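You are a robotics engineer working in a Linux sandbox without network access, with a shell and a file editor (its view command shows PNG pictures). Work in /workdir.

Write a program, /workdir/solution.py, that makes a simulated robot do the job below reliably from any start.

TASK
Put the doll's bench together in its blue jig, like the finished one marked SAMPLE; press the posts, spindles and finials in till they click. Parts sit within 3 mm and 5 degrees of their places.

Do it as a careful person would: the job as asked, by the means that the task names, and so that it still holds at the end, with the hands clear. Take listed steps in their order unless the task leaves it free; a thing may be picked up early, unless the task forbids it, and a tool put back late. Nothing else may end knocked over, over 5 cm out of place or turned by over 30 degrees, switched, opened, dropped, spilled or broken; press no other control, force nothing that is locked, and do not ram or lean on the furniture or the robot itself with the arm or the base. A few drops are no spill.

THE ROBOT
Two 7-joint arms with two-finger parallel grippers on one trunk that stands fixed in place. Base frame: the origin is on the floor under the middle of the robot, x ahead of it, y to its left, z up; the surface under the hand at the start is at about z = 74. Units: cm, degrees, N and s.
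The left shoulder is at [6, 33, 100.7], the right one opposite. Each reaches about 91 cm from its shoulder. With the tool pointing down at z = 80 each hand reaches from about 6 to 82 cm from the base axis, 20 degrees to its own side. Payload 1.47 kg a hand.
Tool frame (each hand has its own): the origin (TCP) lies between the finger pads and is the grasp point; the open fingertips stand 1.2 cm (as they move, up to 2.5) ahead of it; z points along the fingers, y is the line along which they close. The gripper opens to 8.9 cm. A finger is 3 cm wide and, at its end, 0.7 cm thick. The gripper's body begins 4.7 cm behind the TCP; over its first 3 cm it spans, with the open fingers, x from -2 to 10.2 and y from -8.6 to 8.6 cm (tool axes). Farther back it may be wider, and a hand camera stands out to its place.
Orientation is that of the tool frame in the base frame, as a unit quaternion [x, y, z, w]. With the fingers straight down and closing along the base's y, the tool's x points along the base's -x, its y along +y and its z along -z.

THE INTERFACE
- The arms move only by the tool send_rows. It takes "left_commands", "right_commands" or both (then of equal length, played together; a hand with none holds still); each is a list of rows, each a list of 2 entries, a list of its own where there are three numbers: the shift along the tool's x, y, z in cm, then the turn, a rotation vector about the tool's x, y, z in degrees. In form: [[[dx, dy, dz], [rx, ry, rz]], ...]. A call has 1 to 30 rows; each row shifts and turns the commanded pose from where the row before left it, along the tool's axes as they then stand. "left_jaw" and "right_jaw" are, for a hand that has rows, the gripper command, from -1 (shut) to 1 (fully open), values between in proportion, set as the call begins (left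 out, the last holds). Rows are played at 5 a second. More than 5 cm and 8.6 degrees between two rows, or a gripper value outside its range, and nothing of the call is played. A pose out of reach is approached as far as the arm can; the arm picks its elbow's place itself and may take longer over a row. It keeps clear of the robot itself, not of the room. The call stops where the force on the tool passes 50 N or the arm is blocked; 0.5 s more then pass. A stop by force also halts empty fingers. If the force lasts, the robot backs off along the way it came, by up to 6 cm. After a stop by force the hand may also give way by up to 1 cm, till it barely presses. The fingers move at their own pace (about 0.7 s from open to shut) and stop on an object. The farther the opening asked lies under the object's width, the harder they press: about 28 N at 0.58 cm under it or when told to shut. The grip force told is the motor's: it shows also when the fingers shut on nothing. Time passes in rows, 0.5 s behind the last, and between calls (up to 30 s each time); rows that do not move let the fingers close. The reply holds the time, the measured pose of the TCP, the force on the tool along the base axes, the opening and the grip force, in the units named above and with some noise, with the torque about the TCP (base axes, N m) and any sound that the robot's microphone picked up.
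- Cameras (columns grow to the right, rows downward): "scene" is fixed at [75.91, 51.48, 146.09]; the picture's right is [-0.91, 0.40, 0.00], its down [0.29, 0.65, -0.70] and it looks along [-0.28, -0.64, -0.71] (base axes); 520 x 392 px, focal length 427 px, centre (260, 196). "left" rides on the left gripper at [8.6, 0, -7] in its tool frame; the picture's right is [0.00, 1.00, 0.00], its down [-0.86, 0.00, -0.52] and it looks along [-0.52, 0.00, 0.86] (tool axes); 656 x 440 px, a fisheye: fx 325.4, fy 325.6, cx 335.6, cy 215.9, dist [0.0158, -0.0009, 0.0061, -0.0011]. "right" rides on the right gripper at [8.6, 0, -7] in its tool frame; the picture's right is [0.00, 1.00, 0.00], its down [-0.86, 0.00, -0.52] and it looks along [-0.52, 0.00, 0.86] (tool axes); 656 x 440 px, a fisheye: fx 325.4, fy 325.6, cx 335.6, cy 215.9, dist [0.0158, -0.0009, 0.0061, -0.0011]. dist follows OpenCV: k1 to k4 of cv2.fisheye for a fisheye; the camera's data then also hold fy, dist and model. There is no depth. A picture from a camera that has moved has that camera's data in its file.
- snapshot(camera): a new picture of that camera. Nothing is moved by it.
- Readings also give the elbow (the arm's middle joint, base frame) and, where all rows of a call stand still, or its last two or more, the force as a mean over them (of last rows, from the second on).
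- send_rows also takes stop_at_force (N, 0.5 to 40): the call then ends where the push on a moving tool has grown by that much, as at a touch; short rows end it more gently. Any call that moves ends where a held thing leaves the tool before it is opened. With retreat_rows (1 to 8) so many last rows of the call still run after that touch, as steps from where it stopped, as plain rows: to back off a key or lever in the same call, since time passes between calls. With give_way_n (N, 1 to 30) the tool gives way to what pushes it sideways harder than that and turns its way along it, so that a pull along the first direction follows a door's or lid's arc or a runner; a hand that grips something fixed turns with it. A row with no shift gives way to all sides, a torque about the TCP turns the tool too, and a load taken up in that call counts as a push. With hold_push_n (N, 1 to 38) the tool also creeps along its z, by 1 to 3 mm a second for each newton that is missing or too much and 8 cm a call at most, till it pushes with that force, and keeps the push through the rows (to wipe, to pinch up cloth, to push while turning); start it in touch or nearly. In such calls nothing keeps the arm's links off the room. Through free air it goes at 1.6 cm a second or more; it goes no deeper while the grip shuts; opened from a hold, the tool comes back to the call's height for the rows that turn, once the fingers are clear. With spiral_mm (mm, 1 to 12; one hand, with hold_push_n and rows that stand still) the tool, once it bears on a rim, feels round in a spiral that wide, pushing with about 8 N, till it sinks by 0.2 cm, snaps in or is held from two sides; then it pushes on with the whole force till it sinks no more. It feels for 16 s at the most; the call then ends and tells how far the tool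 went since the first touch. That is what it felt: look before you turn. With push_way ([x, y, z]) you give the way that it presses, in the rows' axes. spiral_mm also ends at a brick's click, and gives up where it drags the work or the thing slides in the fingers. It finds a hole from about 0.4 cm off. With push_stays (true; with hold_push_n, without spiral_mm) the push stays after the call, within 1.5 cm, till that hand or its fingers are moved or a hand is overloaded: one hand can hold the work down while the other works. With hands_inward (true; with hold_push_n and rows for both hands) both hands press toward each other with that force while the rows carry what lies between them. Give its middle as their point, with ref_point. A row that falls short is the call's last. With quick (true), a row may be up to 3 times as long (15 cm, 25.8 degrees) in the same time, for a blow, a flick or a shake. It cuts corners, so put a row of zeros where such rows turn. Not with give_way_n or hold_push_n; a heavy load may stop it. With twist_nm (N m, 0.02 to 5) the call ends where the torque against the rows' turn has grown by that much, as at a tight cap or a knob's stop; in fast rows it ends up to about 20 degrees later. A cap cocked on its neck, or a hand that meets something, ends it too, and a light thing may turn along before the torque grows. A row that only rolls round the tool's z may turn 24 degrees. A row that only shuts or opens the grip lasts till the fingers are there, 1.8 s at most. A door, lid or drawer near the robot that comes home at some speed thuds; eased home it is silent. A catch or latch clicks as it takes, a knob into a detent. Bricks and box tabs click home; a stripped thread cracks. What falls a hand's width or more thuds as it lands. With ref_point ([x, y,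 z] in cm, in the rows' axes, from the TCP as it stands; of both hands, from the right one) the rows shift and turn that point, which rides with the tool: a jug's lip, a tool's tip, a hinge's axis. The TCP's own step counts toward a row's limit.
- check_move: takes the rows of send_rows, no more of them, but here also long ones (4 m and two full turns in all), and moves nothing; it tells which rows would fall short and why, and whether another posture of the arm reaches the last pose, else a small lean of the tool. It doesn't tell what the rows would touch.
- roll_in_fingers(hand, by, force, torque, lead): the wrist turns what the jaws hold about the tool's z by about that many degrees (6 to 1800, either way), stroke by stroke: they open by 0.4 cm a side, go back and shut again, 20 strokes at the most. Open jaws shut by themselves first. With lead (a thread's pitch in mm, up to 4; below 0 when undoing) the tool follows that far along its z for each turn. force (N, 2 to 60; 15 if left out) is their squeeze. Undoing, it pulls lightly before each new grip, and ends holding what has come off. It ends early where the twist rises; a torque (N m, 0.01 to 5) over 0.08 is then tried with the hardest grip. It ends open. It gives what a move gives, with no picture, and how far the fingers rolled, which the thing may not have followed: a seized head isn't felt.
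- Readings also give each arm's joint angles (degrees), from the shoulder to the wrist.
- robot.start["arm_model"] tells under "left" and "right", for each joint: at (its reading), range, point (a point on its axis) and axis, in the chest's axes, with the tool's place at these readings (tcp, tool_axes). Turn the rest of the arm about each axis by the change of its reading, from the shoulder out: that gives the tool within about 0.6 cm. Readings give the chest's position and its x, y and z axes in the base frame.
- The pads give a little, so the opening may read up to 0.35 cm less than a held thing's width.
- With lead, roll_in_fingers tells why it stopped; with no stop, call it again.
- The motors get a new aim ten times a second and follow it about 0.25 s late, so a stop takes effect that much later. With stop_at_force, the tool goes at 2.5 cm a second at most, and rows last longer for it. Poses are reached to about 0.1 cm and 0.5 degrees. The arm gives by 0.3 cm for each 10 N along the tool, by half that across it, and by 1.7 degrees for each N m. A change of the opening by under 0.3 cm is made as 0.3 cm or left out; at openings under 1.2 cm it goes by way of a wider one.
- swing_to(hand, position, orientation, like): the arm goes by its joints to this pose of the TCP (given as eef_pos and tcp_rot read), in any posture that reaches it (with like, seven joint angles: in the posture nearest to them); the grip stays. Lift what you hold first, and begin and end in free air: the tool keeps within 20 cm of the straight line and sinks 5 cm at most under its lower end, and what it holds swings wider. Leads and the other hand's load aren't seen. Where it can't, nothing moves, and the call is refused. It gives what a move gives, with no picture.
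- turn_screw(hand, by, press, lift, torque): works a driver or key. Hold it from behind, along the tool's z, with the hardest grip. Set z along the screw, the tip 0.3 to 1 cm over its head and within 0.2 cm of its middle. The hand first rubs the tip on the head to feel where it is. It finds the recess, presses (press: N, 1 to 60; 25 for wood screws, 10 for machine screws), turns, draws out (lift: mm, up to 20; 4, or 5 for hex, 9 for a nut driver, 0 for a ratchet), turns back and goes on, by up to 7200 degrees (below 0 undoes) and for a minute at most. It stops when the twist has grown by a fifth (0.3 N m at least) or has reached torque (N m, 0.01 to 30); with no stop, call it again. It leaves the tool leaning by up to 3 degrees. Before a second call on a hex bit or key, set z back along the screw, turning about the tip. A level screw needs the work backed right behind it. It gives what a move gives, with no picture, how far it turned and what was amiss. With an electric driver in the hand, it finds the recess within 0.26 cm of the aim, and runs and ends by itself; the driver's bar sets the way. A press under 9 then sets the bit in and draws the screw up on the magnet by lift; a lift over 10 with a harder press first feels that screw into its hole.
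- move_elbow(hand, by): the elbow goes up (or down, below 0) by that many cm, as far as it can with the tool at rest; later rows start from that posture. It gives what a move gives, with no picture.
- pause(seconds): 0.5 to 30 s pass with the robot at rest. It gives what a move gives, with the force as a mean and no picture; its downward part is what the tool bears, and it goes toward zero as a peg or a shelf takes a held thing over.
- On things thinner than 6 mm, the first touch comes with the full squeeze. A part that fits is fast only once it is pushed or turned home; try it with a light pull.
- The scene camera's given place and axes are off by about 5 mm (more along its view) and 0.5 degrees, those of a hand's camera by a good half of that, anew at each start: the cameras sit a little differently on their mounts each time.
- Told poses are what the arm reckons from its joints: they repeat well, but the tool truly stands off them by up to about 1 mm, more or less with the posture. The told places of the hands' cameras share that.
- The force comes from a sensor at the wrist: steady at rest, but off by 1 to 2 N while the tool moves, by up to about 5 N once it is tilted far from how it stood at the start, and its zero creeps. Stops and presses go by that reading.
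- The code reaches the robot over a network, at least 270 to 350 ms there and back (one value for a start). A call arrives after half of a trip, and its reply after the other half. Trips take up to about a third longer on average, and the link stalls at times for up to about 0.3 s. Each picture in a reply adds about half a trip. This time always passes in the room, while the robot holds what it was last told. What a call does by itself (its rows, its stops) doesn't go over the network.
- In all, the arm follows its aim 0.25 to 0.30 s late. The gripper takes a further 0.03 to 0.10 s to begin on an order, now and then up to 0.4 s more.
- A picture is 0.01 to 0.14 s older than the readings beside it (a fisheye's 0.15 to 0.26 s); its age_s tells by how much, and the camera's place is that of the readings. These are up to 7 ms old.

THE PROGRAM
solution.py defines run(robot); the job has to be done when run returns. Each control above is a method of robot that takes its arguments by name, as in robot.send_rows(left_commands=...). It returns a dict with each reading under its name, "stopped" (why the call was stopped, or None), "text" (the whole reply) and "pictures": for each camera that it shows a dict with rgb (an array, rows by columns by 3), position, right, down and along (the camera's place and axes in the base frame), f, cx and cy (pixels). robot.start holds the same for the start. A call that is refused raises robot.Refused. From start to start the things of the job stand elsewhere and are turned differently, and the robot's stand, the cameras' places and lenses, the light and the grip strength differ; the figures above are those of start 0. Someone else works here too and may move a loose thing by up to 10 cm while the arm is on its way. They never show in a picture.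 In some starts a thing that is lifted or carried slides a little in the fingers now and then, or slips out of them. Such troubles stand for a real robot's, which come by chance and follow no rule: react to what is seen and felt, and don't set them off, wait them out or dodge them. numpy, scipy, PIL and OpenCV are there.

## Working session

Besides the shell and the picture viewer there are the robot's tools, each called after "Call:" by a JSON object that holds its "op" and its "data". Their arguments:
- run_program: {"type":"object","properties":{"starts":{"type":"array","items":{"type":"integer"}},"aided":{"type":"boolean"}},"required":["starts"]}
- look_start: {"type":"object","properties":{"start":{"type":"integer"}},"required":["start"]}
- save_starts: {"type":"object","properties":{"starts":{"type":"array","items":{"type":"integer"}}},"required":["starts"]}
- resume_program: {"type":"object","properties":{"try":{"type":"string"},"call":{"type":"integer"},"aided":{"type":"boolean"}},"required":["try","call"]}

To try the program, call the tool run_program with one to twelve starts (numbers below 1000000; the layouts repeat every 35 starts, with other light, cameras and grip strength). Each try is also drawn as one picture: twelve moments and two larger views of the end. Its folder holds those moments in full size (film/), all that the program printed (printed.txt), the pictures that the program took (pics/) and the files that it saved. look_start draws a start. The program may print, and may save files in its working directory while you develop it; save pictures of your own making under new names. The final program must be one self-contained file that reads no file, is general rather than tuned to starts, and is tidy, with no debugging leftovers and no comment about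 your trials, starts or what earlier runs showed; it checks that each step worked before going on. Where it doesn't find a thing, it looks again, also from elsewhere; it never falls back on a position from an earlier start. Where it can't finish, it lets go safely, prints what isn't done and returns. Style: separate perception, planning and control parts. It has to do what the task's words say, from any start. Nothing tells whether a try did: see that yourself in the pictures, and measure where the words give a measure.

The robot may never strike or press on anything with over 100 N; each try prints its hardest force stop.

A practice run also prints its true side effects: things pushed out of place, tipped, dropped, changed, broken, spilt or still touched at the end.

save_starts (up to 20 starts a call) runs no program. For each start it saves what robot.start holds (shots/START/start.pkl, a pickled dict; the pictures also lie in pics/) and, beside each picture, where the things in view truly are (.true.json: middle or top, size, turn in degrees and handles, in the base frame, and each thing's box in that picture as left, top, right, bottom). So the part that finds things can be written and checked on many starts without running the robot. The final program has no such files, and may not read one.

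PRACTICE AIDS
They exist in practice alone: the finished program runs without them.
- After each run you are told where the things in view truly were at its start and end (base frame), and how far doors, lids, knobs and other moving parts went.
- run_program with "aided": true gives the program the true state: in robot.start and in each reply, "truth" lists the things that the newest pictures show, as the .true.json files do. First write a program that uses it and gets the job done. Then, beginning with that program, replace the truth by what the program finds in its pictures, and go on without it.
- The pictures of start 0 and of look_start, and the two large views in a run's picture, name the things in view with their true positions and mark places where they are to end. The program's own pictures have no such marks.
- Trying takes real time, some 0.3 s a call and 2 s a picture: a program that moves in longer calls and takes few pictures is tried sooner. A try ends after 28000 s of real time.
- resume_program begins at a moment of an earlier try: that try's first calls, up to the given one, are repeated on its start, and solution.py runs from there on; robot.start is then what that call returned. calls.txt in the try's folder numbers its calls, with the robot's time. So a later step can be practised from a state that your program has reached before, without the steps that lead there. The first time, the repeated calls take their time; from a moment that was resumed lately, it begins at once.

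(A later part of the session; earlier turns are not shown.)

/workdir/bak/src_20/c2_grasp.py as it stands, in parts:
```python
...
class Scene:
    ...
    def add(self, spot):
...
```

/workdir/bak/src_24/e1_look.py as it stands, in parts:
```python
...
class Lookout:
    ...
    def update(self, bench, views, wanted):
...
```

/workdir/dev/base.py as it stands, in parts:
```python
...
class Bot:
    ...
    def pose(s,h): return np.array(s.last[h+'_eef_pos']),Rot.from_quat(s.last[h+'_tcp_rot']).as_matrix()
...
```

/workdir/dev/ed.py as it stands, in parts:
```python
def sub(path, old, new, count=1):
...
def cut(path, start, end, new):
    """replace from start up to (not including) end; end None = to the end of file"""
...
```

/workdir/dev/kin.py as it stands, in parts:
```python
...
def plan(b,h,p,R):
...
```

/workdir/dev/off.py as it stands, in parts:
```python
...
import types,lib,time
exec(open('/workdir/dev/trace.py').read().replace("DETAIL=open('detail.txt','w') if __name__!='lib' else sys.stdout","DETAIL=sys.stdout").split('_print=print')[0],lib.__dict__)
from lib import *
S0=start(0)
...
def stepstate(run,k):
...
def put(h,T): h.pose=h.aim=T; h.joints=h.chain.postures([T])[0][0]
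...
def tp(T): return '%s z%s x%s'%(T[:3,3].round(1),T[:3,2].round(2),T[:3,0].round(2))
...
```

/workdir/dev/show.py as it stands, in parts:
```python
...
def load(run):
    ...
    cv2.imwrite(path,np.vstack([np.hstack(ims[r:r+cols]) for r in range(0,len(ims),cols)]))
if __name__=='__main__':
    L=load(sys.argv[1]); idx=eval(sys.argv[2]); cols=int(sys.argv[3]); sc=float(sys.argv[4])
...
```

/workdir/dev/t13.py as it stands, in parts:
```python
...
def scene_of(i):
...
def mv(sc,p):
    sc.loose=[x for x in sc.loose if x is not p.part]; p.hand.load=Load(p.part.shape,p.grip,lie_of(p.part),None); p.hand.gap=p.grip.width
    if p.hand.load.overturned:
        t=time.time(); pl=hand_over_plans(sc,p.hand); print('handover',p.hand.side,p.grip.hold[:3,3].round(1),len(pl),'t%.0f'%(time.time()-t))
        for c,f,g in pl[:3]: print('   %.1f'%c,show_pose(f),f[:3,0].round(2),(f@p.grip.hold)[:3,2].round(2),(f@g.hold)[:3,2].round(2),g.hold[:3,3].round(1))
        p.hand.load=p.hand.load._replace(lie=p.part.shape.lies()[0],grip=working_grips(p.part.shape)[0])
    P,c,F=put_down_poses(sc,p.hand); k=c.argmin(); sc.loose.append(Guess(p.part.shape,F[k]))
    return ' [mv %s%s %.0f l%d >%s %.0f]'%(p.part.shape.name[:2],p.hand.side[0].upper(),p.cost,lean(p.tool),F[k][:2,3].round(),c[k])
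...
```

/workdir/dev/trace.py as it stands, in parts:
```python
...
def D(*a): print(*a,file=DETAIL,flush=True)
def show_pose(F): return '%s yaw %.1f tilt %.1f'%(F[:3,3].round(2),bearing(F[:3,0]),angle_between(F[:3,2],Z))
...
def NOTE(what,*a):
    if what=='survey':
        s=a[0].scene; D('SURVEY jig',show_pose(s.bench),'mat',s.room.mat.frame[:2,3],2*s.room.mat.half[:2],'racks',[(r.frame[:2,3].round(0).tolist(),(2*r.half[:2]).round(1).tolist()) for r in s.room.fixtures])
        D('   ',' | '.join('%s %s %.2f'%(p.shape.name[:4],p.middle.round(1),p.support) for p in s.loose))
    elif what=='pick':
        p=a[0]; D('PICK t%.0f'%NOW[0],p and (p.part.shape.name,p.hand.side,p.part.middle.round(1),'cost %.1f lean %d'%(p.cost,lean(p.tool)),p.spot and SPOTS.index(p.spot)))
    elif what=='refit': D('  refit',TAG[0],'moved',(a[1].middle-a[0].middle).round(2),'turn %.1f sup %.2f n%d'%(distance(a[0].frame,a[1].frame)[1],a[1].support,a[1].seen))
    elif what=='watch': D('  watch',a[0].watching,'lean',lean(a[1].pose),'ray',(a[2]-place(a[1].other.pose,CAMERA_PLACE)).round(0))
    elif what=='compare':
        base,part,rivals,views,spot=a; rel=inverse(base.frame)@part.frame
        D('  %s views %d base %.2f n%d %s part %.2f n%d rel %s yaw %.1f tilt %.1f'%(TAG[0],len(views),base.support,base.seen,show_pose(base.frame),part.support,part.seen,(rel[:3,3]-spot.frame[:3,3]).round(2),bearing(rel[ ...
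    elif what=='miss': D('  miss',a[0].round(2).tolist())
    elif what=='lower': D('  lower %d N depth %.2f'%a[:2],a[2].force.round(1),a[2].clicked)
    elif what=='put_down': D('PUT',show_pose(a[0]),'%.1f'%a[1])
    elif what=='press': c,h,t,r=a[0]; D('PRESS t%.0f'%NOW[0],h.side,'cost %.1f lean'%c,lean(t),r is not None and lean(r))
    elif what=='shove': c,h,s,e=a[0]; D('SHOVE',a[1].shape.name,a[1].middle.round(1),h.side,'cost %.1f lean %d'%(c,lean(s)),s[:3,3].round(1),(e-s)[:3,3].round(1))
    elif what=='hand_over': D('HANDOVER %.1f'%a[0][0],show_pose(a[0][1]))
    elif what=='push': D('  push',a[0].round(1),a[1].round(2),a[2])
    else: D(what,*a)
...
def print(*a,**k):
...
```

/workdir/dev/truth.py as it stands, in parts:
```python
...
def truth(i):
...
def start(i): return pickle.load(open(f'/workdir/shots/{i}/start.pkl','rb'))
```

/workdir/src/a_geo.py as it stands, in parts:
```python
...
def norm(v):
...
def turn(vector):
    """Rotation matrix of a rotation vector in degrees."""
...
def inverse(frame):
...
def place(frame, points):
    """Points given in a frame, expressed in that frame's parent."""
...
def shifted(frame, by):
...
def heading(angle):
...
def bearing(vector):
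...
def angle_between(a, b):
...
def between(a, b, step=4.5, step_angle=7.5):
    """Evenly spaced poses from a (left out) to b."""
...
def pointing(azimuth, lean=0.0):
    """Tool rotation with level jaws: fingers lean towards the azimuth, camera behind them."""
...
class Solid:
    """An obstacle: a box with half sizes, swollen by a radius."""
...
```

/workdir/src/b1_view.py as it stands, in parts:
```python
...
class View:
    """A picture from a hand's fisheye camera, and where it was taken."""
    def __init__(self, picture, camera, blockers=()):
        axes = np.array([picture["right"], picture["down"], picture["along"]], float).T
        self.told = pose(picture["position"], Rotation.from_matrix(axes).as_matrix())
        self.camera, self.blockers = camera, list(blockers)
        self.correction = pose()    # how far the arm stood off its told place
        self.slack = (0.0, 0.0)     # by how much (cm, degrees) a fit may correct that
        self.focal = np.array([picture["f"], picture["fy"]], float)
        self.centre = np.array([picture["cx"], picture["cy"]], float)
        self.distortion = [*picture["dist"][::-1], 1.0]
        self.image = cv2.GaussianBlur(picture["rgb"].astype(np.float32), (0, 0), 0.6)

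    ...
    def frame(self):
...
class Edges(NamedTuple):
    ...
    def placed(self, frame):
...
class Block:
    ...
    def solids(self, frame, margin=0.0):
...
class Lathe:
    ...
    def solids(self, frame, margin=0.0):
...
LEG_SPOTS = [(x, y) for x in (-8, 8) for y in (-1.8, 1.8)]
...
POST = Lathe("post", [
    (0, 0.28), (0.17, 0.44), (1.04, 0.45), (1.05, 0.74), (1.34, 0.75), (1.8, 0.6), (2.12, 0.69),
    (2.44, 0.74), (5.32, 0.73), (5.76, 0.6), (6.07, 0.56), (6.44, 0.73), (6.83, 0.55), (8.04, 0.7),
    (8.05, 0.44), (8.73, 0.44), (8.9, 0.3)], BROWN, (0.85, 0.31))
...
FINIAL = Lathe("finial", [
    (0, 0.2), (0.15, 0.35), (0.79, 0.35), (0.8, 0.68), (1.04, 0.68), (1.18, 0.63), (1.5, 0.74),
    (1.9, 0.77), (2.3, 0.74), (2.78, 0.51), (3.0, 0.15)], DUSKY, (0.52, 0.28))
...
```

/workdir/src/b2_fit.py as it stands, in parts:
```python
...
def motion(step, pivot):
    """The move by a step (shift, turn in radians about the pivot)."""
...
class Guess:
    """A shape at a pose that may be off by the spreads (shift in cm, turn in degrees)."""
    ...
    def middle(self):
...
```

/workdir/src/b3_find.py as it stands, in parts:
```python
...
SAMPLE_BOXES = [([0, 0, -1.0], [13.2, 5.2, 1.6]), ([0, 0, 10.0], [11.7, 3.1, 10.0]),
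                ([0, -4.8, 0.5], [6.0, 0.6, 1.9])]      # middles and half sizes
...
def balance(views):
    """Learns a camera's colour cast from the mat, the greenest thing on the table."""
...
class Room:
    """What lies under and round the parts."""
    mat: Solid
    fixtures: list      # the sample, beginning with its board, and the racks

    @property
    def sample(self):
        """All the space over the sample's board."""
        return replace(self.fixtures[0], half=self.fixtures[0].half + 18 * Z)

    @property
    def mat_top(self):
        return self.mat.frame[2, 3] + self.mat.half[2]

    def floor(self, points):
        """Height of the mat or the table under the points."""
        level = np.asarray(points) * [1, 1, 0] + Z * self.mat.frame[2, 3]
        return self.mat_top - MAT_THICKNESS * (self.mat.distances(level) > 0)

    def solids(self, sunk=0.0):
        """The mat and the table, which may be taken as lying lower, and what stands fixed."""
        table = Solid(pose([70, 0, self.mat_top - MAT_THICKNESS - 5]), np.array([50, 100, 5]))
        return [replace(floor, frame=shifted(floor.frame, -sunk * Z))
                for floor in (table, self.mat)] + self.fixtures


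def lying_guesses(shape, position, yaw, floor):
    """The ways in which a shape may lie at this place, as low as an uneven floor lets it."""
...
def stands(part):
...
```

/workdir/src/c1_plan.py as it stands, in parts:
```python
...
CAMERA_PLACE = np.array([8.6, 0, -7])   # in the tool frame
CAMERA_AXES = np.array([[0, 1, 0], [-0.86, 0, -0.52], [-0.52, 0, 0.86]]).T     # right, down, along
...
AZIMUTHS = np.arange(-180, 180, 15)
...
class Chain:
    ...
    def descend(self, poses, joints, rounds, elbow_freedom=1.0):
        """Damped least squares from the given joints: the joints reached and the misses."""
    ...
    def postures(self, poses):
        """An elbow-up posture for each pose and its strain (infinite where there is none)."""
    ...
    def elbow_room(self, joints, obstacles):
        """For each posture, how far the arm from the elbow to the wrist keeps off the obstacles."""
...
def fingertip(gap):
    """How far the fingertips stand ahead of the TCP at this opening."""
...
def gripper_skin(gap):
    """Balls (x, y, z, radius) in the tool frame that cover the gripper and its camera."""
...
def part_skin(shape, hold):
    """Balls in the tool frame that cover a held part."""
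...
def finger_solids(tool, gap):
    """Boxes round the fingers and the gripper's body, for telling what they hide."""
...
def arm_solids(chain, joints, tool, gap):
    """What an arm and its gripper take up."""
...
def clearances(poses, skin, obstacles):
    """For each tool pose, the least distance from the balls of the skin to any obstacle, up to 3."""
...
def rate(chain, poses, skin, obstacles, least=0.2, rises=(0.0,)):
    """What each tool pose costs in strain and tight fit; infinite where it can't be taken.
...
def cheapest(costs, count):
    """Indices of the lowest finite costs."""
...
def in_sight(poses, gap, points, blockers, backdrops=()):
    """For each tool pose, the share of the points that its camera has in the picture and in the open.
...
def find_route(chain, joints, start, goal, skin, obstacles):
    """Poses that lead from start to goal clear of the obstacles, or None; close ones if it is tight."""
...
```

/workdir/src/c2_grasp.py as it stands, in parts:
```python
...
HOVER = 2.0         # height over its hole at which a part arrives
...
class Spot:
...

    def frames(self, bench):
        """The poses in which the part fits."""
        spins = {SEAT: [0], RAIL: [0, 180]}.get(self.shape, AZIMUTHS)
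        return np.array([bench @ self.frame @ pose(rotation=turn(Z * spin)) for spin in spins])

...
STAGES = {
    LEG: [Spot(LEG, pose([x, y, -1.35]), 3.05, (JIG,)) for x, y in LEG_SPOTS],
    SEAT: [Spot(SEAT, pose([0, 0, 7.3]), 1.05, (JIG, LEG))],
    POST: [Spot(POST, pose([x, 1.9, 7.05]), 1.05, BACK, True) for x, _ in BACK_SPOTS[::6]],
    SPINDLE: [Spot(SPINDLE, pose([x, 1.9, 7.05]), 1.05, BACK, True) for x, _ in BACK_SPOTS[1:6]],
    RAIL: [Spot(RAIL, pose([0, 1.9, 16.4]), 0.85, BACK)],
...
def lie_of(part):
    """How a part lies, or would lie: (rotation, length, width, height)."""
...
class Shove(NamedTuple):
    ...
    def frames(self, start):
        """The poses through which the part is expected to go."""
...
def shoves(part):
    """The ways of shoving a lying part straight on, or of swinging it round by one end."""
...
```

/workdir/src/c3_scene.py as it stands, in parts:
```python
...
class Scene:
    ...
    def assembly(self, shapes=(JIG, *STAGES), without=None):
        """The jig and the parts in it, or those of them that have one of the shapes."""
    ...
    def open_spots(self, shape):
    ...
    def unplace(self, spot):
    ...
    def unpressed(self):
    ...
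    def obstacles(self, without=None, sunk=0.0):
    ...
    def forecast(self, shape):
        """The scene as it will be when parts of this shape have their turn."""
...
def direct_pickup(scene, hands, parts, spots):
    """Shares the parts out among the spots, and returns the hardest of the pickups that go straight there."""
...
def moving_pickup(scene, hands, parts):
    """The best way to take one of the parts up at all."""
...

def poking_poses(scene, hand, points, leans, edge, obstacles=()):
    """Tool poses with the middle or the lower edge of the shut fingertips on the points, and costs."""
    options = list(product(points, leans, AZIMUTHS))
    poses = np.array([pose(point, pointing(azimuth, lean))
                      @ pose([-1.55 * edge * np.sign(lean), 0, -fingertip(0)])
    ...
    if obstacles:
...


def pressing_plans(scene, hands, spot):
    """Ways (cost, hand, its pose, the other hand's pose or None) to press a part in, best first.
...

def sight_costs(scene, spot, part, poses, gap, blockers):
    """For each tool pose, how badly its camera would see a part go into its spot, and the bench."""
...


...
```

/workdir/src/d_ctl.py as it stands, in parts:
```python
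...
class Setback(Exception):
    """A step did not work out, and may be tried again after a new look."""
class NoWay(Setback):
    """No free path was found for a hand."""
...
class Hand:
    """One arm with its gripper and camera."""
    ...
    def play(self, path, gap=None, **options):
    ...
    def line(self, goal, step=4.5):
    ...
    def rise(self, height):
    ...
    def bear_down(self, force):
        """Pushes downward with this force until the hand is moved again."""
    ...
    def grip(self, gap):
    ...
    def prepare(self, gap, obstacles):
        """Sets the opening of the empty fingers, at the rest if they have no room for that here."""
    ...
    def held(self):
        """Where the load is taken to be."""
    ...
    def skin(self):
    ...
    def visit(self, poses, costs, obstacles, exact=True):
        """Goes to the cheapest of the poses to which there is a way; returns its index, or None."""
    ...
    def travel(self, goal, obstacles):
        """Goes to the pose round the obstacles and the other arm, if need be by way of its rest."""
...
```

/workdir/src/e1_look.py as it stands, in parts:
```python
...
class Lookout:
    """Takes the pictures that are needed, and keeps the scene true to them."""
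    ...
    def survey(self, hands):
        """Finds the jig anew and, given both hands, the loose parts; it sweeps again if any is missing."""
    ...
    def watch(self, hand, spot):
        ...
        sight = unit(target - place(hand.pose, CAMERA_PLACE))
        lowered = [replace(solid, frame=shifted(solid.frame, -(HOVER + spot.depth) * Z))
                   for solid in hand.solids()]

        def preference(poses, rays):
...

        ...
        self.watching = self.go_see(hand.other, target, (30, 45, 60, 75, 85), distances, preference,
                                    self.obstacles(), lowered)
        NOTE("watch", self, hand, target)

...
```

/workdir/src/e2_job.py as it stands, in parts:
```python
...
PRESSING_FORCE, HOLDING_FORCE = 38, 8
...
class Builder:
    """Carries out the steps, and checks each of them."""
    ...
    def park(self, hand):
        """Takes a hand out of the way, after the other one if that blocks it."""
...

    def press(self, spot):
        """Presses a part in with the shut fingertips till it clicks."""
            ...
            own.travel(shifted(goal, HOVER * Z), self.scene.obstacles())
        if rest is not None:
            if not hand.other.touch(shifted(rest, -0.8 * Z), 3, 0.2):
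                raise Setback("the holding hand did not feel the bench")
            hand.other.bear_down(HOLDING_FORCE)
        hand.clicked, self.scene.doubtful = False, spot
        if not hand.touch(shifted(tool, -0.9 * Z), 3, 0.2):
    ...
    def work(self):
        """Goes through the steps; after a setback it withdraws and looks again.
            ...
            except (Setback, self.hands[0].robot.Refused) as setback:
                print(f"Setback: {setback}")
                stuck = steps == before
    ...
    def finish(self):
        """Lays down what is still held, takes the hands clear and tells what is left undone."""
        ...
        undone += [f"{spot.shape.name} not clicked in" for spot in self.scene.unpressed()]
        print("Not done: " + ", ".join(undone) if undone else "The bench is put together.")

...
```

```bash
cd /workdir/dev && cat > t40.py <<'EOF'
"""Replays the first survey of a run from its saved pictures."""
from off import *
import json,sys,os
from PIL import Image
def pics(run):
    d='/workdir/runs/%s/pics/'%run; fs=sorted((f for f in os.listdir(d) if f.endswith('.json') and not f.startswith('000')),key=lambda f:int(f.split('_')[0]))
    for f in fs:
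        yield f.split('_')[1][:-5],d+f
def getpic(f):
    p=json.load(open(f)); p['rgb']=np.array(Image.open(f[:-4]+'png').convert('RGB')); return p
def tool_of(p):
    R=Rotation.from_matrix(np.array([p['right'],p['down'],p['along']]).T@np.linalg.inv(CAMERA_AXES)).as_matrix()
    return pose(np.array(p['position'])-R@CAMERA_PLACE,R)
def replay(run):
    b=Builder(types.SimpleNamespace(start=S0)); lib.B[0]=b; L=list(pics(run)); H={h.side:h for h in b.hands}
    for h in b.hands: put(h,h.rest)
    def take(hand,n):
        V=[]
        while len(V)<n and L[0][0]==hand.side:
            p=getpic(L.pop(0)[1]); V.append(View(p,hand.camera,finger_solids(tool_of(p),8.9)+hand.other.solids(False)))
        return V
    def sweep(hand):
        V=take(hand,7)
        if hand in b.lookout.uncalibrated: balance(V)
        b.views+=V; return V
    b.views=[]; b.lookout.sweep=sweep; b.lookout.views_around=lambda hand,t,n,*a: take(hand,n); 
    old=Hand.park; Hand.park=lambda *a:None
    b.lookout.survey(b.hands); Hand.park=old; return b
if __name__=='__main__':
    b=replay(sys.argv[1]); s=b.scene
    for part in s.loose:
        if not stands(part):
            f=s.forecast(part.shape)
            print(part.shape.name,show_pose(part.frame),'direct %.1f now %.1f future %.1f'%(direct_pickup(f,b.hands,[part],s.open_spots(part.shape)).cost,moving_pickup(s,b.hands,[part]).cost,moving_pickup(f,b.hands,[part]).cost))
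EOF
OMP_NUM_THREADS=1 python3 t40.py 033_start183
```

```text
SURVEY jig [62.53  2.01 76.72] yaw -90.1 tilt 0.1 mat [64.4  2.2] [84.1 33.1] racks [([92.0, 7.0], [26.4, 10.4]), ([92.0, 7.0], [23.4, 6.2]), ([87.0, 7.0], [12.0, 1.2]), ([68.0, -24.0], [19.6, 2.0]), ([55.0, 28.0], [16.2, 2.5]), ([68.0, 28.0], [8.1, 2.0]), ([55.0, -23.0], [8.1, 2.0])]
    leg [55.  34.2 79.5] 0.79 | leg [55.  29.8 79.5] 0.79 | leg [55.  25.4 79.5] 0.75 | leg [55.  21.  79.4] 0.74 | seat [45.4  8.4 75.6] 0.97 | post [68.  31.  79.6] 0.96 | post [68.  25.  79.6] 0.92 | spin [ 68.  -15.5  79.6] 0.92 | spin [ 68.  -19.9  79.6] 0.89 | spin [ 68.  -33.1  79.6] 0.89 | spin [ 68.  -24.3  79.6] 0.87 | spin [ 68.  -28.7  79.6] 0.86 | cres [79.4  8.4 76.4] 0.88 | fini [ 57.7 -30.4  75.7] 0.86 | fini [69.4 -0.8 75.5] 0.79
seat [45.43  8.42 75.63] yaw -67.6 tilt 5.8 direct 1.5 now 1.0 future 1.0
crest rail [79.39  8.44 76.37] yaw 94.6 tilt 0.1 direct inf now 3.6 future 3.7
finial [ 56.23 -30.36  75.66] yaw 139.4 tilt 90.0 direct 1.0 now 1.8 future 1.5
finial [70.68 -1.52 75.54] yaw -28.0 tilt 90.5 direct inf now inf future inf
```

```bash
cd /workdir/dev && cat truth.py; cat > t41.py <<'EOF'
"""Whole jobs on a kinematic stand-in, with noisy estimates, drops and moved parts. usage: t41.py first last [verbose]"""
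from off import *
import sys,builtins,traceback
from t13 import scene_of
VERB=len(sys.argv)>3
if not VERB: lib.NOTE=lambda *a:None
lib.TRACE=lambda *a:None
class Refused(Exception): pass
W=types.SimpleNamespace()
def _send(self,path,gap,options):
    j=self.joints
    for f in path: (j,),_=self.chain.descend(f[None],j[None],4)
    self.pose=self.aim=path[-1]; self.joints=j
    if gap is not None: self.gap=gap
Hand._send=_send; Hand.swing=lambda s,g,j:put(s,g); Hand.look=lambda s:(s.pose,s.gap)
def touch(self,goal,force,step=0.4):
    who=sys._getframe(1).f_code.co_name
    up={'put_down':1.0,'press':0.8,'lower':0.7}.get(who,0)
    self.play(between(self.aim,shifted(goal,up*Z),2)); return up>0
Hand.touch=touch
def take(self,load):
    self.gap=load.grip.width; self.load=load
    if sys._getframe(1).f_code.co_name=='pick': W.truth.remove(W.truth[nearest(self.held())]) if False else W.truth.pop(nearest(self.held()))
Hand.take=take
def push(self,most): self.clicked=True
Hand.push=push
def nearest(part): return min((k for k,t in enumerate(W.truth) if t.shape is part.shape),key=lambda k:norm(W.truth[k].middle-part.middle))
def noisy(t,s):
    r=W.r; return motion(np.r_[r.normal(0,s,3)*[1,1,1.1],np.radians(r.normal(0,s*(12 if t.shape is FINIAL else 3),3))],t.middle)@t.frame
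def visible(part,views):
    s=W.b.scene; bl=s.room.fixtures+s.assembly().solids(s.bench)
    pts=part.middle[None]+Z*0.6 if part.shape is FINIAL else place(part.frame,part_skin(part.shape,pose())[::3,:3])+0.6*Z
    return any(in_sight(p[None],g,pts,bl)[0]>0.15 for p,g in views)
def survey(self,hands):
    s=self.scene; self.sweeps+=1
    s.bench=shifted(W.bench,W.r.normal(0,0.04,3))
    if len(hands)==2: s.loose=[Guess(t.shape,noisy(t,0.09)) for t in W.truth]; [getattr(s.room,'uphold',lambda p:0)(p) for p in s.loose]
def refit(self,part,rivals,views,widely=False):
    t=W.truth[nearest(part)]
    if norm(t.middle-part.middle)>(8 if widely else 1) or not visible(t,views): raise Setback('the %s is no longer where it was seen %s'%(part.shape.name,'' if visible(t,views) else 'HIDDEN %s'%widely))
    part.frame=noisy(t,0.03); getattr(self.scene.room,'uphold',lambda p:0)(part)
def judge(self,views): self.scene.doubtful=None; return True
Lookout.survey=survey; Lookout.refit=refit; Lookout.judge=judge; Lookout.follow=lambda s,h:h.other.held()
def free_lie(shape,near,spread,other=None,lie=None):
    s=W.b.scene; obs=s.room.fixtures+s.assembly().solids(s.bench)+[x for t in W.truth if t is not other for x in t.solids()]
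    for _ in range(500):
        p=near+heading(W.r.uniform(0,360))*W.r.uniform(0,spread)
        G=list(lying_guesses(shape,p,W.r.uniform(0,360),s.room.floor)); g=G[W.r.integers(len(G)) if lie is None else lie]
        if 36<p[0]<82 and clearances([g.frame],part_skin(shape,pose()),obs)[0]>0.05: return g
def measure(self,hand,spot):
    if W.r.random()<W.drop*(3 if spot.shape is FINIAL else 1):
        g=free_lie(spot.shape,hand.held().middle,14)
        if g:
            W.truth.append(g); hand.load=None; hand.gap=0; W.fell=spot; W.log.append('[drop %s %s]'%(g.shape.name,g.middle.round(1))); raise Setback('slip')
    return spot.nearest(self.scene.bench,hand.held().frame)@hand.load.grip.hold
Lookout.measure=measure
_insert=Builder.insert
def insert(self,hand):
    try: _insert(self,hand)
    finally:
        if W.fell: self.scene.unplace(W.fell); W.fell=None
Builder.insert=insert
_put=Builder.put_down
def put_down_(self,hand): _put(self,hand); p=self.scene.loose[-1]; W.truth.append(Guess(p.shape,p.frame))
Builder.put_down=put_down_
_plans=lib.shoving_plans
def plans(scene,hands,part):
    P=_plans(scene,hands,part)
    if P:
        k=nearest(part); t=W.truth[k]; way=(P[0][3]-P[0][2])[:3,3]; tip=place(P[0][2],fingertip(0)*Z)
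        o=min(shoves(t),key=lambda o:norm(o.way*(o.stroke+.6)-way)+0.3*norm(o.contact-tip)); W.pending=(k,o.frames(t.frame)[-1]); W.log.append('[shove]')
    return P
lib.shoving_plans=plans
_withdraw=Builder.withdraw
def withdraw(self):
    if W.pending and sys._getframe(1).f_code.co_name=='shove':
        k,f=W.pending; t=Guess(W.truth[k].shape,f); along=f[:3,:3]@lie_of(t)[0][0]
        W.truth[k]=min(lying_guesses(t.shape,t.middle,bearing(along),self.scene.room.floor),key=lambda g:angle_between(g.frame[:3,2],f[:3,2])+angle_between(g.frame[:3,0],f[:3,0])*isinstance(t.shape,Block))
    W.pending=None; _withdraw(self)
Builder.withdraw=withdraw
_step=Builder.step
def step(self):
    W.steps+=1; lying=[k for k,t in enumerate(W.truth) if not stands(t)]
    if lying and W.r.random()<W.move:
        k=W.r.choice(lying); t=W.truth[k]; g=free_lie(t.shape,t.middle,10,t,0)
        if g: W.truth[k]=g; W.log.append('[move %s %s @%d]'%(g.shape.name,g.middle.round(1),len(self.scene.placed)))
    return _step(self)
Builder.step=step
def say(*a,**k):
    if 'file' in k: return builtins.print(*a,**k)
    if VERB: builtins.print('>>>>',*a)
    W.log.append(a[0].replace('Setback: ',''))
lib.print=say
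def job(seed):
    r=W.r=np.random.default_rng(seed); i=seed%35; sc=scene_of(i)
    sample=pose([r.uniform(90,97),r.uniform(-15,15),76.3],turn(-90*Z)); sc.room.fixtures[:0]=[Solid(sample@pose(m),np.array(h)) for m,h in SAMPLE_BOXES]
    b=W.b=lib.B[0]=Builder(types.SimpleNamespace(start=start(i),Refused=Refused)); b.scene.__dict__.update(sc.__dict__); b.lookout.uncalibrated=[]
    for h in b.hands: put(h,h.rest)
    W.truth=sc.loose; W.bench=sc.bench; W.log=[]; W.fell=W.pending=None; W.steps=0; W.drop,W.move=(0,0) if seed<1000 else (0.035,0.02); t=time.time()
    try: b.work(); b.finish()
    except Exception: W.log.append('CRASH '+traceback.format_exc())
    from itertools import groupby
    L=['%s%s'%(k,' x%d'%n if n>1 else '') for k,g in groupby(W.log) for n in [len(list(g))] if k!='slip']
    print(seed,i,'OK ' if 'together' in L[-1] else 'FAIL','steps',W.steps,'t%.0f'%(time.time()-t),'; '.join(L[:-1] if 'together' in L[-1] else L),flush=True)
if __name__=='__main__':
    for seed in range(int(sys.argv[1]),int(sys.argv[2])): job(seed)
EOF
export OMP_NUM_THREADS=1; (timeout 560 python3 t41.py 8 20 > /tmp/a.txt 2>&1 &  timeout 560 python3 t41.py 1000 1012 > /tmp/b.txt 2>&1; wait); cat /tmp/a.txt /tmp/b.txt | cut -c1-900
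```

```text
import json,pickle,numpy as np
def truth(i):
    out=[]
    for c in ['scene','left','right']:
        for t in json.load(open(f'/workdir/shots/{i}/pics/000_{c}.true.json'))['things']:
            if not any(o['name']==t['name'] and o['centre']==t['centre'] for o in out): out.append(t)
    return out
def start(i): return pickle.load(open(f'/workdir/shots/{i}/start.pkl','rb'))
8 8 OK  steps 50 t56 
9 9 OK  steps 50 t45 
10 10 FAIL steps 34 t41 no way was found for the right hand x16; Not done: spindle not in place, spindle not in place, spindle not in place, spindle not in place, spindle not in place, crest rail not in place, finial not in place, finial not in place, post not clicked in
11 11 OK  steps 50 t42 
12 12 OK  steps 50 t36 
13 13 OK  steps 50 t43 
14 14 OK  steps 46 t25 
15 15 OK  steps 48 t40 
16 16 FAIL steps 150 t219 [shove] x114; Not done: crest rail not in place, finial not in place, finial not in place
1000 20 OK  steps 47 t30 [move finial [ 51.7 -15.2  75.3] @9]; [move crest rail [79.9 -9.6 76.3] @10]; the crest rail is no longer where it was seen 
1001 21 OK  steps 54 t46 [drop post [59.1 13.8 75.8]]; [drop finial [ 61.6 -28.2  75.8]]
1002 22 OK  steps 53 t46 [move finial [ 76.8 -29.2  75.8] @0]; [shove]
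1003 23 OK  steps 76 t71 [drop leg [ 65.3 -10.4  75.8]]; [drop spindle [58.9 18.2 75.6]]; [drop spindle [59.4 17.8 75.6]]; [drop spindle [66.  23.4 75.6]]; [drop finial [77.4 19.3 75.8]]; [drop finial [68.5 -6.4 75.8]]; no free place was found for the finial; no way was found to get at the finial x3; [move finial [68.6 -6.4 75.8] @14]; [shove] x2; [drop finial [ 58.6 -11.5  75.8]]
1004 24 FAIL steps 55 t39 [drop crest rail [81.5 11.1 76.2]]; the crest rail can't be seen from near by x3; no way was found to get at the crest rail; the crest rail can't be seen from near by x3; no way was found to get at the crest rail; the crest rail can't be seen from near by x3; no way was found to get at the crest rail; the crest rail can't be seen from near by x3; Not done: crest rail not in place, finial not in place, finial not in place
1005 25 OK  steps 46 t35 
1006 26 OK  steps 57 t52 [drop post [71.1 -6.5 75.7]]; [shove]; [drop finial [62.5 17.7 75.8]]
1007 27 OK  steps 60 t52 [drop seat [50.6  7.9 75.8]]; [drop crest rail [54.  10.9 75.8]]; [drop finial [62.7 -2.8 75.8]]; [drop finial [54.5  8.8 75.8]]
1008 28 OK  steps 49 t45 [move crest rail [ 79.8 -18.1  76.3] @4]; [move crest rail [ 80.9 -23.7  76.2] @6]; the crest rail is no longer where it was seen 
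1009 29 OK  steps 50 t40 [move crest rail [72.7 20.4 76.3] @8]; [move finial [40.9 11.1 74.8] @8]; [drop spindle [72.9  2.1 75.6]]
1010 30 FAIL steps 49 t52 [drop spindle [68.7  4.8 75.6]]; no way was found to get at the spindle x7; [move finial [ 79.3 -34.5  75.8] @11]; no way was found to get at the spindle x8; Not done: spindle not in place, crest rail not in place, finial not in place, finial not in place
1011 31 OK  steps 56 t48 [move finial [78.7 14.1 75.8] @8]; [drop spindle [53.6 16.8 75.6]]; [move crest rail [77.7 27.4 76.3] @9]; [move finial [71.1 15.  75.8] @12]; [drop finial [73.8 19.2 75.8]]
```

```bash
cd /workdir/dev && cat > /tmp/p.py <<'EOF'
import sys; sys.path.insert(0,'/workdir/dev')
from off import *
b=stepstate('34_185',18); s=b.scene; spot=s.unpressed()[0]; t=time.time()
P=pressing_plans(s,b.hands,spot); print(time.time()-t, place(s.bench@spot.frame,0*Z))
for c,h,tool,rest in P:
    o=h.other; put(o,o.rest); put(h,h.rest); h.gap=o.gap=0
    path=find_route(h.chain,h.joints,h.aim,shifted(tool,HOVER*Z),h.skin(),s.obstacles()+o.solids())
    j=h.joints
    for f in path: (j,),_=h.chain.descend(f[None],j[None],8)
    h.pose=h.aim=path[-1]; h.joints=j
    g=shifted(rest,HOVER*Z); jo=o.chain.postures([g])[0]
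    print('%.1f'%c,h.side,tp(tool),'|',tp(rest),'clear',clearances([rest,g],o.skin(),h.solids()),'elbow',o.chain.elbow_room(jo,h.solids()),'route',find_route(o.chain,o.joints,o.aim,g,o.skin(),s.obstacles()+h.solids()) is not None)
EOF
OMP_NUM_THREADS=1 python3 /tmp/p.py; grep -v '^      ' ../runs/034_start185/detail.txt | sed -n 112,135p; grep -h '^PRESS' ../runs/0{28,29,30}_*/detail.txt | grep -v False | awk '{print $3,$7,$8}' | sort | uniq -c
```

```text
0.8097338676452637 [58.4  -3.52 83.72]
1.4 left [58.4 -3.5 95.2] z[ 0.  0. -1.] x[-0.26 -0.97  0.  ] | [72.5 -6.8 87.5] z[ 0.13  0.22 -0.97] x[0.48 0.84 0.26] clear [1.57 1.56] elbow [-1.] route False
1.4 left [58.4 -3.5 95.2] z[ 0.  0. -1.] x[-0.5  -0.87  0.  ] | [72.5 -6.8 87.5] z[ 0.13  0.22 -0.97] x[0.48 0.84 0.26] clear [1.57 1.56] elbow [-1.] route True
1.5 left [58.4 -3.5 95.2] z[ 0.  0. -1.] x[-0.71 -0.71  0.  ] | [72.5 -6.8 87.5] z[ 0.13  0.22 -0.97] x[0.48 0.84 0.26] clear [1.57 1.56] elbow [-1.] route True
1.6 left [58.4 -3.5 95.2] z[ 0.  0. -1.] x[-0. -1.  0.] | [72.3 -6.7 87.5] z[ 0.07  0.25 -0.97] x[0.25 0.93 0.26] clear [2.09 2.09] elbow [-0.61] route False
1.9 left [58.4 -3.5 95.2] z[ 0.  0. -1.] x[-0.87 -0.5   0.  ] | [72.3 -6.7 87.5] z[ 0.07  0.25 -0.97] x[0.25 0.93 0.26] clear [2.13 2.13] elbow [-0.11] route True
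PRESS t788 left cost 1.7 lean 0 15
  push [0.1 0.  4. ] [ 0.02 -0.06 -0.06] False
  push [ 0.4 -0.1  9.7] [ 0.18 -0.13 -0.09] False
  push [ 0.5 -0.1 14.6] [ 0.07 -0.06 -0.14] False
  push [-2.4  1.5 18.4] [ 0.02 -0.   -0.21] True
STEP 22 t823.3
STEP 23 t823.3
PICK t823 ('spindle', 'right', array([ 68. , -33.7,  79.7]), 'cost 1.9 lean 25', 11)
  refit recheck moved [ 0.01 -0.04 -0.01] turn 0.1 sup 0.69 n48
STEP 24 t843.7
  watch True lean 24 ray [ -0. -25.  -2.]
  measure views 2 base 0.87 n571 [68.18 -6.36 76.73] yaw -5.3 tilt 0.1 part 0.82 n253 rel [-0.06 -0.18  3.03] yaw -30.6 tilt 1.1 rival 0 ['0.82', '0.82']
  miss [[0.08, 0.18, -1.68]]
  measure views 2 base 0.89 n523 [68.18 -6.35 76.71] yaw -5.4 tilt 0.1 part 0.87 n253 rel [0.05 0.02 1.29] yaw -31.0 tilt 0.2 rival 0 ['0.87', '0.87']
  miss [[-0.05, -0.01, 0.06]]
  lower 3 N depth 0.98 [ 0.5 -1.1  1. ] False
  judge views 2 base 0.84 n563 [68.16 -6.32 76.72] yaw -5.4 tilt 0.1 part 0.76 n266 rel [ 0.02 -0.01  0.22] yaw -0.0 tilt 0.2 rival 0 ['0.76', '0.50']
STEP 25 t875.5
PRESS t876 right cost 3.4 lean 20 False
  push [ 0.6 -0.4  3.3] [ 0.03 -0.03 -0.04] False
  push [ 0.4 -0.6  7.6] [ 0.05  0.06 -0.07] False
  push [-0.1 -0.8 10.8] [ 0.13  0.07 -0.17] True
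STEP 26 t902.1
PICK t902 ('spindle', 'right', array([ 68. , -24.9,  79.7]), 'cost 1.5 lean 25', 10)
      8 left 0 0
     13 left 0 15
      2 left 0 30
      4 left 10 0
      7 left 10 15
     13 right 0 0
      3 right 0 15
      8 right 10 0
      7 right 10 15
      2 right 10 30
      1 right 20 15
```

```bash
cd /workdir && cat dev/ed.py; cat > /tmp/e.py <<'EOF'
import sys; sys.path.insert(0,'/workdir/dev')
from ed import *
cut('src/c3_scene.py','def poking_poses(','def sight_costs(','''def poking_poses(scene, hand, points, leans, edge):
    """Tool poses with the middle or the lower edge of the shut fingertips on the points, and costs."""
    options = list(product(points, leans, AZIMUTHS))
    poses = np.array([pose(point, pointing(azimuth, lean))
                      @ pose([-1.55 * edge * np.sign(lean), 0, -fingertip(0)])
                      for point, lean, azimuth in options])
    costs = rate(hand.chain, poses, gripper_skin(0), scene.obstacles(), 0.2, (0.8, HOVER))
    return poses, costs + [(lean / (30 if edge else 12)) ** 2 for _, lean, _ in options]


def holding_poses(scene, hand, spot, arm):
    """Tool poses for holding down the end of the bench across from a spot, clear of the other arm, and costs."""
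    y, z = (1.9, 17.7) if spot.shape is FINIAL else (-0.8, 8.1)
    points = place(scene.bench, [[-np.sign(spot.frame[0, 3]) * off, y, z] for off in (4, 6.5, 7.6)])
    poses, costs = poking_poses(scene, hand, points, range(-45, 46, 15), True)
    costs[clearances(poses, gripper_skin(0), arm) < 1.5] = np.inf
    live = np.isfinite(costs)
    room = hand.chain.elbow_room(hand.chain.postures(poses[live])[0], arm)
    costs[live] += np.where(room > 0.2, 1 / (np.abs(room) + 0.5), np.inf)
    return poses, costs


def pressing_plans(scene, hands, spot):
    """Ways (cost, hand, its pose) to press a part in, best first; they leave room for a holding hand."""
    top = place(scene.bench @ spot.frame, Z * (spot.shape.length + 0.2))
    away, plans = scene.bench[:3, 0] * np.sign(spot.frame[0, 3]), []
    for hand in hands:
        poses, costs = poking_poses(scene, hand, [top], range(-30, 31, 10), False)
        if not spot.overhangs:
            plans += [(costs[k], hand, poses[k]) for k in cheapest(costs, 1)]
            continue
        for k in cheapest(costs + poses[:, :3, 2] @ away - poses[:, :3, 0] @ away / 2, 10):
            arm = arm_solids(hand.chain, hand.chain.postures(poses[[k]])[0][0], poses[k], 0)
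            plans.append((costs[k] + holding_poses(scene, hand.other, spot, arm)[1].min(), hand, poses[k]))
    return sorted((plan for plan in plans if np.isfinite(plan[0])), key=lambda plan: plan[0])


''')
sub('src/c2_grasp.py','''    def frames(self, bench):
        """The poses in which the part fits."""''','''    @property
    def overhangs(self):
        """Whether it lies beyond the legs, so that a push on it would tip the bench."""
        return abs(self.frame[0, 3]) > LEG_SPOTS[-1][0]

    def frames(self, bench):
        """The poses in which the part fits."""''')
cut('src/e2_job.py','    def press(self, spot):','        hand.clicked, self.scene.doubtful = False, spot','''    def hold_down(self, hand, spot):
        """Bears on the end of the bench across from the spot, over which the other hand waits."""
        hand.prepare(0, self.scene.obstacles())
        poses, costs = holding_poses(self.scene, hand, spot, hand.other.solids() + lowered(hand.other.solids(), HOVER))
        k = hand.visit([shifted(tool, HOVER * Z) for tool in poses], costs, self.scene.obstacles())
        if k is None:
            raise NoWay("no way was found to hold the bench down")
        if not hand.touch(shifted(poses[k], -0.8 * Z), 3, 0.2):
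            raise Setback("the holding hand did not feel the bench")
        hand.bear_down(HOLDING_FORCE)

    def press(self, spot):
        """Presses a part in with the shut fingertips till it clicks."""
        plans = pressing_plans(self.scene, self.hands, spot)
        if not plans:
            raise Setback(f"no way was found to press the {spot.shape.name}")
        _, hand, tool = plans[0]
        NOTE("press", plans[0])
        self.park(hand.other)
        hand.prepare(0, self.scene.obstacles())
        hand.travel(shifted(tool, HOVER * Z), self.scene.obstacles())
        if spot.overhangs:
            self.hold_down(hand.other, spot)
            NOTE("hold", hand.other)
''')
sub('src/e2_job.py','''        if rest is not None:
            hand.other.line(shifted(rest, HOVER * Z), 1.0)
''','''        if spot.overhangs:
            hand.other.rise(HOVER)
''')
sub('src/e1_look.py','''        lowered = [replace(solid, frame=shifted(solid.frame, -(HOVER + spot.depth) * Z))
                   for solid in hand.solids()]
''','')
sub('src/e1_look.py','self.obstacles(), lowered)','self.obstacles(), lowered(hand.solids(), HOVER + spot.depth))')
sub('src/b3_find.py','''        return [replace(floor, frame=shifted(floor.frame, -sunk * Z))
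                for floor in (table, self.mat)] + self.fixtures
''','''        return lowered([table, self.mat], sunk) + self.fixtures
''')
s=open('/workdir/src/a_geo.py').read().rstrip('\n')
open('/workdir/src/a_geo.py','w').write(s+'''


def lowered(solids, by):
    return [replace(solid, frame=shifted(solid.frame, -by * Z)) for solid in solids]


''')
sub('dev/trace.py',"c,h,t,r=a[0]; D('PRESS t%.0f'%NOW[0],h.side,'cost %.1f lean'%c,lean(t),r is not None and lean(r))","c,h,t=a[0]; D('PRESS t%.0f'%NOW[0],h.side,'cost %.1f lean'%c,lean(t))\n    elif what=='hold': D('  hold lean',lean(a[0].pose),place(inverse(B[0].scene.bench)@a[0].pose,2.4*Z).round(1),'elbow',a[0].chain.elbow_room(a[0].joints[None],a[0].other.solids()))")
EOF
python3 /tmp/e.py; cat > /tmp/p.py <<'EOF'
import sys; sys.path.insert(0,'/workdir/dev')
from off import *
from t13 import scene_of,H
seen=set()
for i in range(35):
    sc=scene_of(i); key=tuple(sc.bench[:2,3].round(0))+(round(bearing(sc.bench[:3,0])),)
    if key in seen: continue
    seen.add(key); out=''; t=time.time()
    for shape in (POST,FINIAL):
      for order in (1,-1):
        f=sc.forecast(shape)
        for spot in STAGES[shape][::order]:
            f.placed.append(spot); P=pressing_plans(f,H,spot)
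            if not P: out+=' NONE'; continue
            c,h,tool=P[0]; arm=arm_solids(h.chain,h.chain.postures([tool])[0][0],tool,0); ps,cs=holding_poses(f,h.other,spot,arm); r=ps[cs.argmin()]
            out+=' | %s %.1f l%d h%d x%.0f e%.1f n%d'%(h.side[0],c,lean(tool),lean(r),place(inverse(f.bench)@r,2.4*Z)[0],h.other.chain.elbow_room(h.other.chain.postures([r])[0],arm)[0],len(P))
    print(i,np.array(key),out,'%.1f'%((time.time()-t)/8),flush=True)
EOF
cd dev; OMP_NUM_THREADS=1 python3 /tmp/p.py
```

```text
def sub(path, old, new, count=1):
    path='/workdir/'+path
    s=open(path).read()
    assert old in s, (path, old[:80])
    open(path,'w').write(s.replace(old,new,count))
def cut(path, start, end, new):
    """replace from start up to (not including) end; end None = to the end of file"""
    path='/workdir/'+path
    s=open(path).read(); a=s.index(start); b=len(s) if end is None else s.index(end,a+1)
    open(path,'w').write(s[:a]+new+s[b:])
0 [ 62.  -8. -90.]  | l 1.5 l0 h0 x8 e10.2 n20 | r 1.0 l0 h0 x-6 e10.5 n10 | r 0.9 l0 h0 x-8 e11.4 n10 | l 1.6 l0 h0 x4 e7.3 n20 | l 1.6 l10 h0 x8 e10.2 n10 | r 1.1 l0 h15 x-5 e14.0 n10 | r 1.1 l0 h15 x-7 e14.9 n10 | l 1.6 l10 h0 x6 e9.2 n10 3.8
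1 [ 62.   7. -90.]  | l 0.8 l0 h0 x8 e11.3 n10 | r 1.4 l0 h0 x-4 e7.4 n20 | r 1.4 l0 h0 x-8 e10.3 n20 | l 0.9 l0 h0 x6 e10.5 n10 | l 1.1 l0 h15 x7 e14.8 n10 | r 1.6 l10 h0 x-6 e8.2 n10 | r 1.6 l10 h0 x-8 e9.2 n10 | l 1.1 l0 h15 x5 e13.9 n10 3.7
2 [ 62.   2. -90.]  | l 0.8 l0 h0 x8 e11.0 n12 | r 1.0 l0 h0 x-4 e7.7 n14 | r 0.9 l0 h0 x-8 e10.7 n14 | l 0.9 l0 h0 x4 e8.0 n12 | l 1.2 l0 h15 x7 e14.4 n10 | r 1.4 l0 h0 x-6 e8.7 n10 | r 1.3 l0 h0 x-8 e9.6 n10 | l 1.2 l0 h15 x5 e13.5 n10 3.8
3 [ 68.   1. -76.]  | l 1.6 l0 h15 x7 e13.1 n10 | r 2.3 l10 h0 x-7 e9.9 n12 | r 2.1 l10 h0 x-8 e10.8 n12 | l 1.6 l0 h15 x4 e9.3 n10 | l 2.4 l10 h15 x7 e10.7 n10 | r 2.8 l10 h15 x-5 e13.3 n10 | r 2.8 l10 h15 x-7 e14.3 n10 | l 2.4 l10 h15 x6 e9.8 n10 2.7
5 [ 64.   6. -88.]  | l 0.9 l0 h0 x8 e11.0 n10 | r 1.7 l0 h0 x-4 e7.6 n15 | r 1.6 l10 h0 x-8 e8.3 n15 | l 1.0 l0 h0 x6 e10.2 n10 | l 1.2 l0 h15 x7 e14.0 n10 | r 1.7 l10 h0 x-7 e9.5 n10 | r 1.7 l10 h0 x-8 e10.5 n10 | l 1.2 l0 h15 x5 e13.5 n10 3.4
7 [ 68.  -8. -90.]  | l 2.0 l10 h0 x8 e10.5 n12 | r 1.7 l0 h15 x-4 e11.4 n10 | r 1.5 l0 h15 x-7 e15.3 n10 | l 2.1 l10 h0 x4 e7.4 n12 | l 2.7 l10 h15 x7 e13.3 n10 | r 2.5 l10 h30 x-3 e15.3 n10 | r 2.4 l10 h15 x-7 e12.8 n10 | l 2.7 l10 h15 x5 e12.9 n10 2.4
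9 [ 68.  -3. -90.]  | l 1.6 l10 h0 x8 e11.0 n10 | r 1.9 l0 h15 x-4 e10.2 n10 | r 1.8 l10 h15 x-7 e13.3 n10 | l 1.8 l10 h0 x4 e7.8 n10 | l 2.1 l10 h15 x7 e13.8 n10 | r 2.1 l10 h15 x-6 e12.5 n10 | r 2.0 l10 h15 x-7 e13.4 n10 | l 2.1 l10 h15 x6 e12.9 n10 2.8
10 [68. -6. -5.]  | l 2.5 l0 h30 x4 e2.0 n15 | r 6.1 l20 h30 x-3 e9.2 n7 | r 5.7 l20 h30 x-6 e10.8 n13 | l 2.5 l0 h30 x4 e2.0 n10 | l 3.0 l0 h30 x4 e1.7 n19 | r 8.4 l30 h15 x-6 e9.4 n10 | r 7.8 l30 h15 x-7 e10.1 n10 | l 3.0 l0 h30 x4 e1.7 n19 2.0
11 [ 60.  -1. -53.]  | l 0.9 l0 h0 x8 e6.8 n20 | r 1.6 l10 h0 x-7 e9.0 n20 | r 1.6 l10 h0 x-8 e10.0 n20 | l 1.0 l0 h0 x4 e4.2 n20 | l 1.1 l0 h15 x7 e8.4 n10 | r 1.6 l10 h0 x-4 e8.1 n15 | r 1.6 l10 h0 x-8 e11.4 n15 | l 1.1 l0 h15 x6 e8.2 n10 4.2
13 [ 68.   7. -90.]  | l 1.5 l0 h15 x7 e15.3 n10 | r 2.0 l10 h0 x-4 e7.5 n11 | r 1.9 l10 h0 x-8 e10.6 n11 | l 1.7 l0 h15 x4 e11.4 n10 | l 2.3 l10 h15 x7 e12.7 n10 | r 2.5 l10 h15 x-5 e13.0 n10 | r 2.5 l10 h15 x-7 e13.4 n10 | l 2.5 l10 h15 x6 e11.8 n10 2.7
17 [ 72.   5. -74.]  | l 2.5 l10 h15 x7 e12.9 n10 | r 4.8 l20 h15 x-4 e9.0 n10 | r 4.7 l20 h15 x-7 e14.0 n10 | l 2.6 l10 h30 x4 e13.4 n10 | l 2.9 l10 h30 x7 e15.4 n10 | r 5.4 l20 h15 x-7 e13.2 n10 | r 5.3 l20 h15 x-7 e12.5 n10 | l 3.0 l10 h30 x6 e14.7 n10 1.9
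18 [ 66.   0. -85.]  | l 1.1 l0 h0 x8 e10.3 n10 | r 1.7 l10 h0 x-6 e8.0 n12 | r 1.6 l10 h0 x-8 e8.9 n12 | l 1.3 l0 h0 x7 e9.5 n10 | l 1.8 l0 h15 x7 e13.0 n10 | r 1.8 l10 h15 x-5 e14.2 n10 | r 1.8 l10 h15 x-6 e15.1 n10 | l 1.8 l0 h15 x6 e12.6 n10 3.6
20 [ 68.  12. -90.]  | l 1.4 l0 h15 x7 e15.6 n10 | r 2.7 l10 h0 x-4 e7.1 n20 | r 2.6 l10 h0 x-8 e10.1 n20 | l 2.1 l0 h30 x4 e14.7 n10 | l 2.4 l0 h30 x7 e19.6 n10 | r 4.0 l20 h15 x-5 e13.4 n10 | r 4.0 l20 h15 x-7 e13.7 n10 | l 2.4 l0 h30 x6 e18.7 n10 2.3
22 [ 69.  11. -90.]  | l 2.0 l0 h15 x7 e15.5 n10 | r 3.8 l20 h0 x-4 e7.8 n14 | r 3.8 l20 h0 x-8 e10.9 n14 | l 2.5 l0 h30 x4 e14.5 n10 | l 2.5 l10 h30 x7 e18.5 n10 | r 4.2 l20 h15 x-5 e13.5 n10 | r 4.2 l20 h15 x-7 e13.8 n10 | l 2.6 l10 h30 x6 e17.6 n10 2.1
24 [  66.   12. -102.]  | l 1.3 l0 h15 x6 e16.8 n10 | r 1.7 l10 h0 x-4 e6.4 n20 | r 1.7 l10 h0 x-8 e9.4 n20 | l 1.7 l0 h15 x5 e15.3 n10 | l 2.0 l0 h15 x7 e14.6 n10 | r 2.2 l10 h15 x-6 e11.3 n10 | r 2.1 l10 h15 x-7 e11.5 n10 | l 2.1 l0 h15 x6 e15.2 n10 2.5
27 [ 62.  12. -90.]  | l 1.1 l0 h15 x7 e16.2 n10 | r 1.7 l10 h0 x-4 e7.2 n20 | r 1.6 l10 h0 x-8 e10.2 n20 | l 1.2 l0 h15 x4 e10.3 n10 | l 1.2 l0 h15 x7 e14.4 n10 | r 1.8 l10 h0 x-6 e8.8 n10 | r 1.8 l10 h0 x-8 e9.7 n10 | l 1.3 l0 h15 x6 e13.5 n10 3.3
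```

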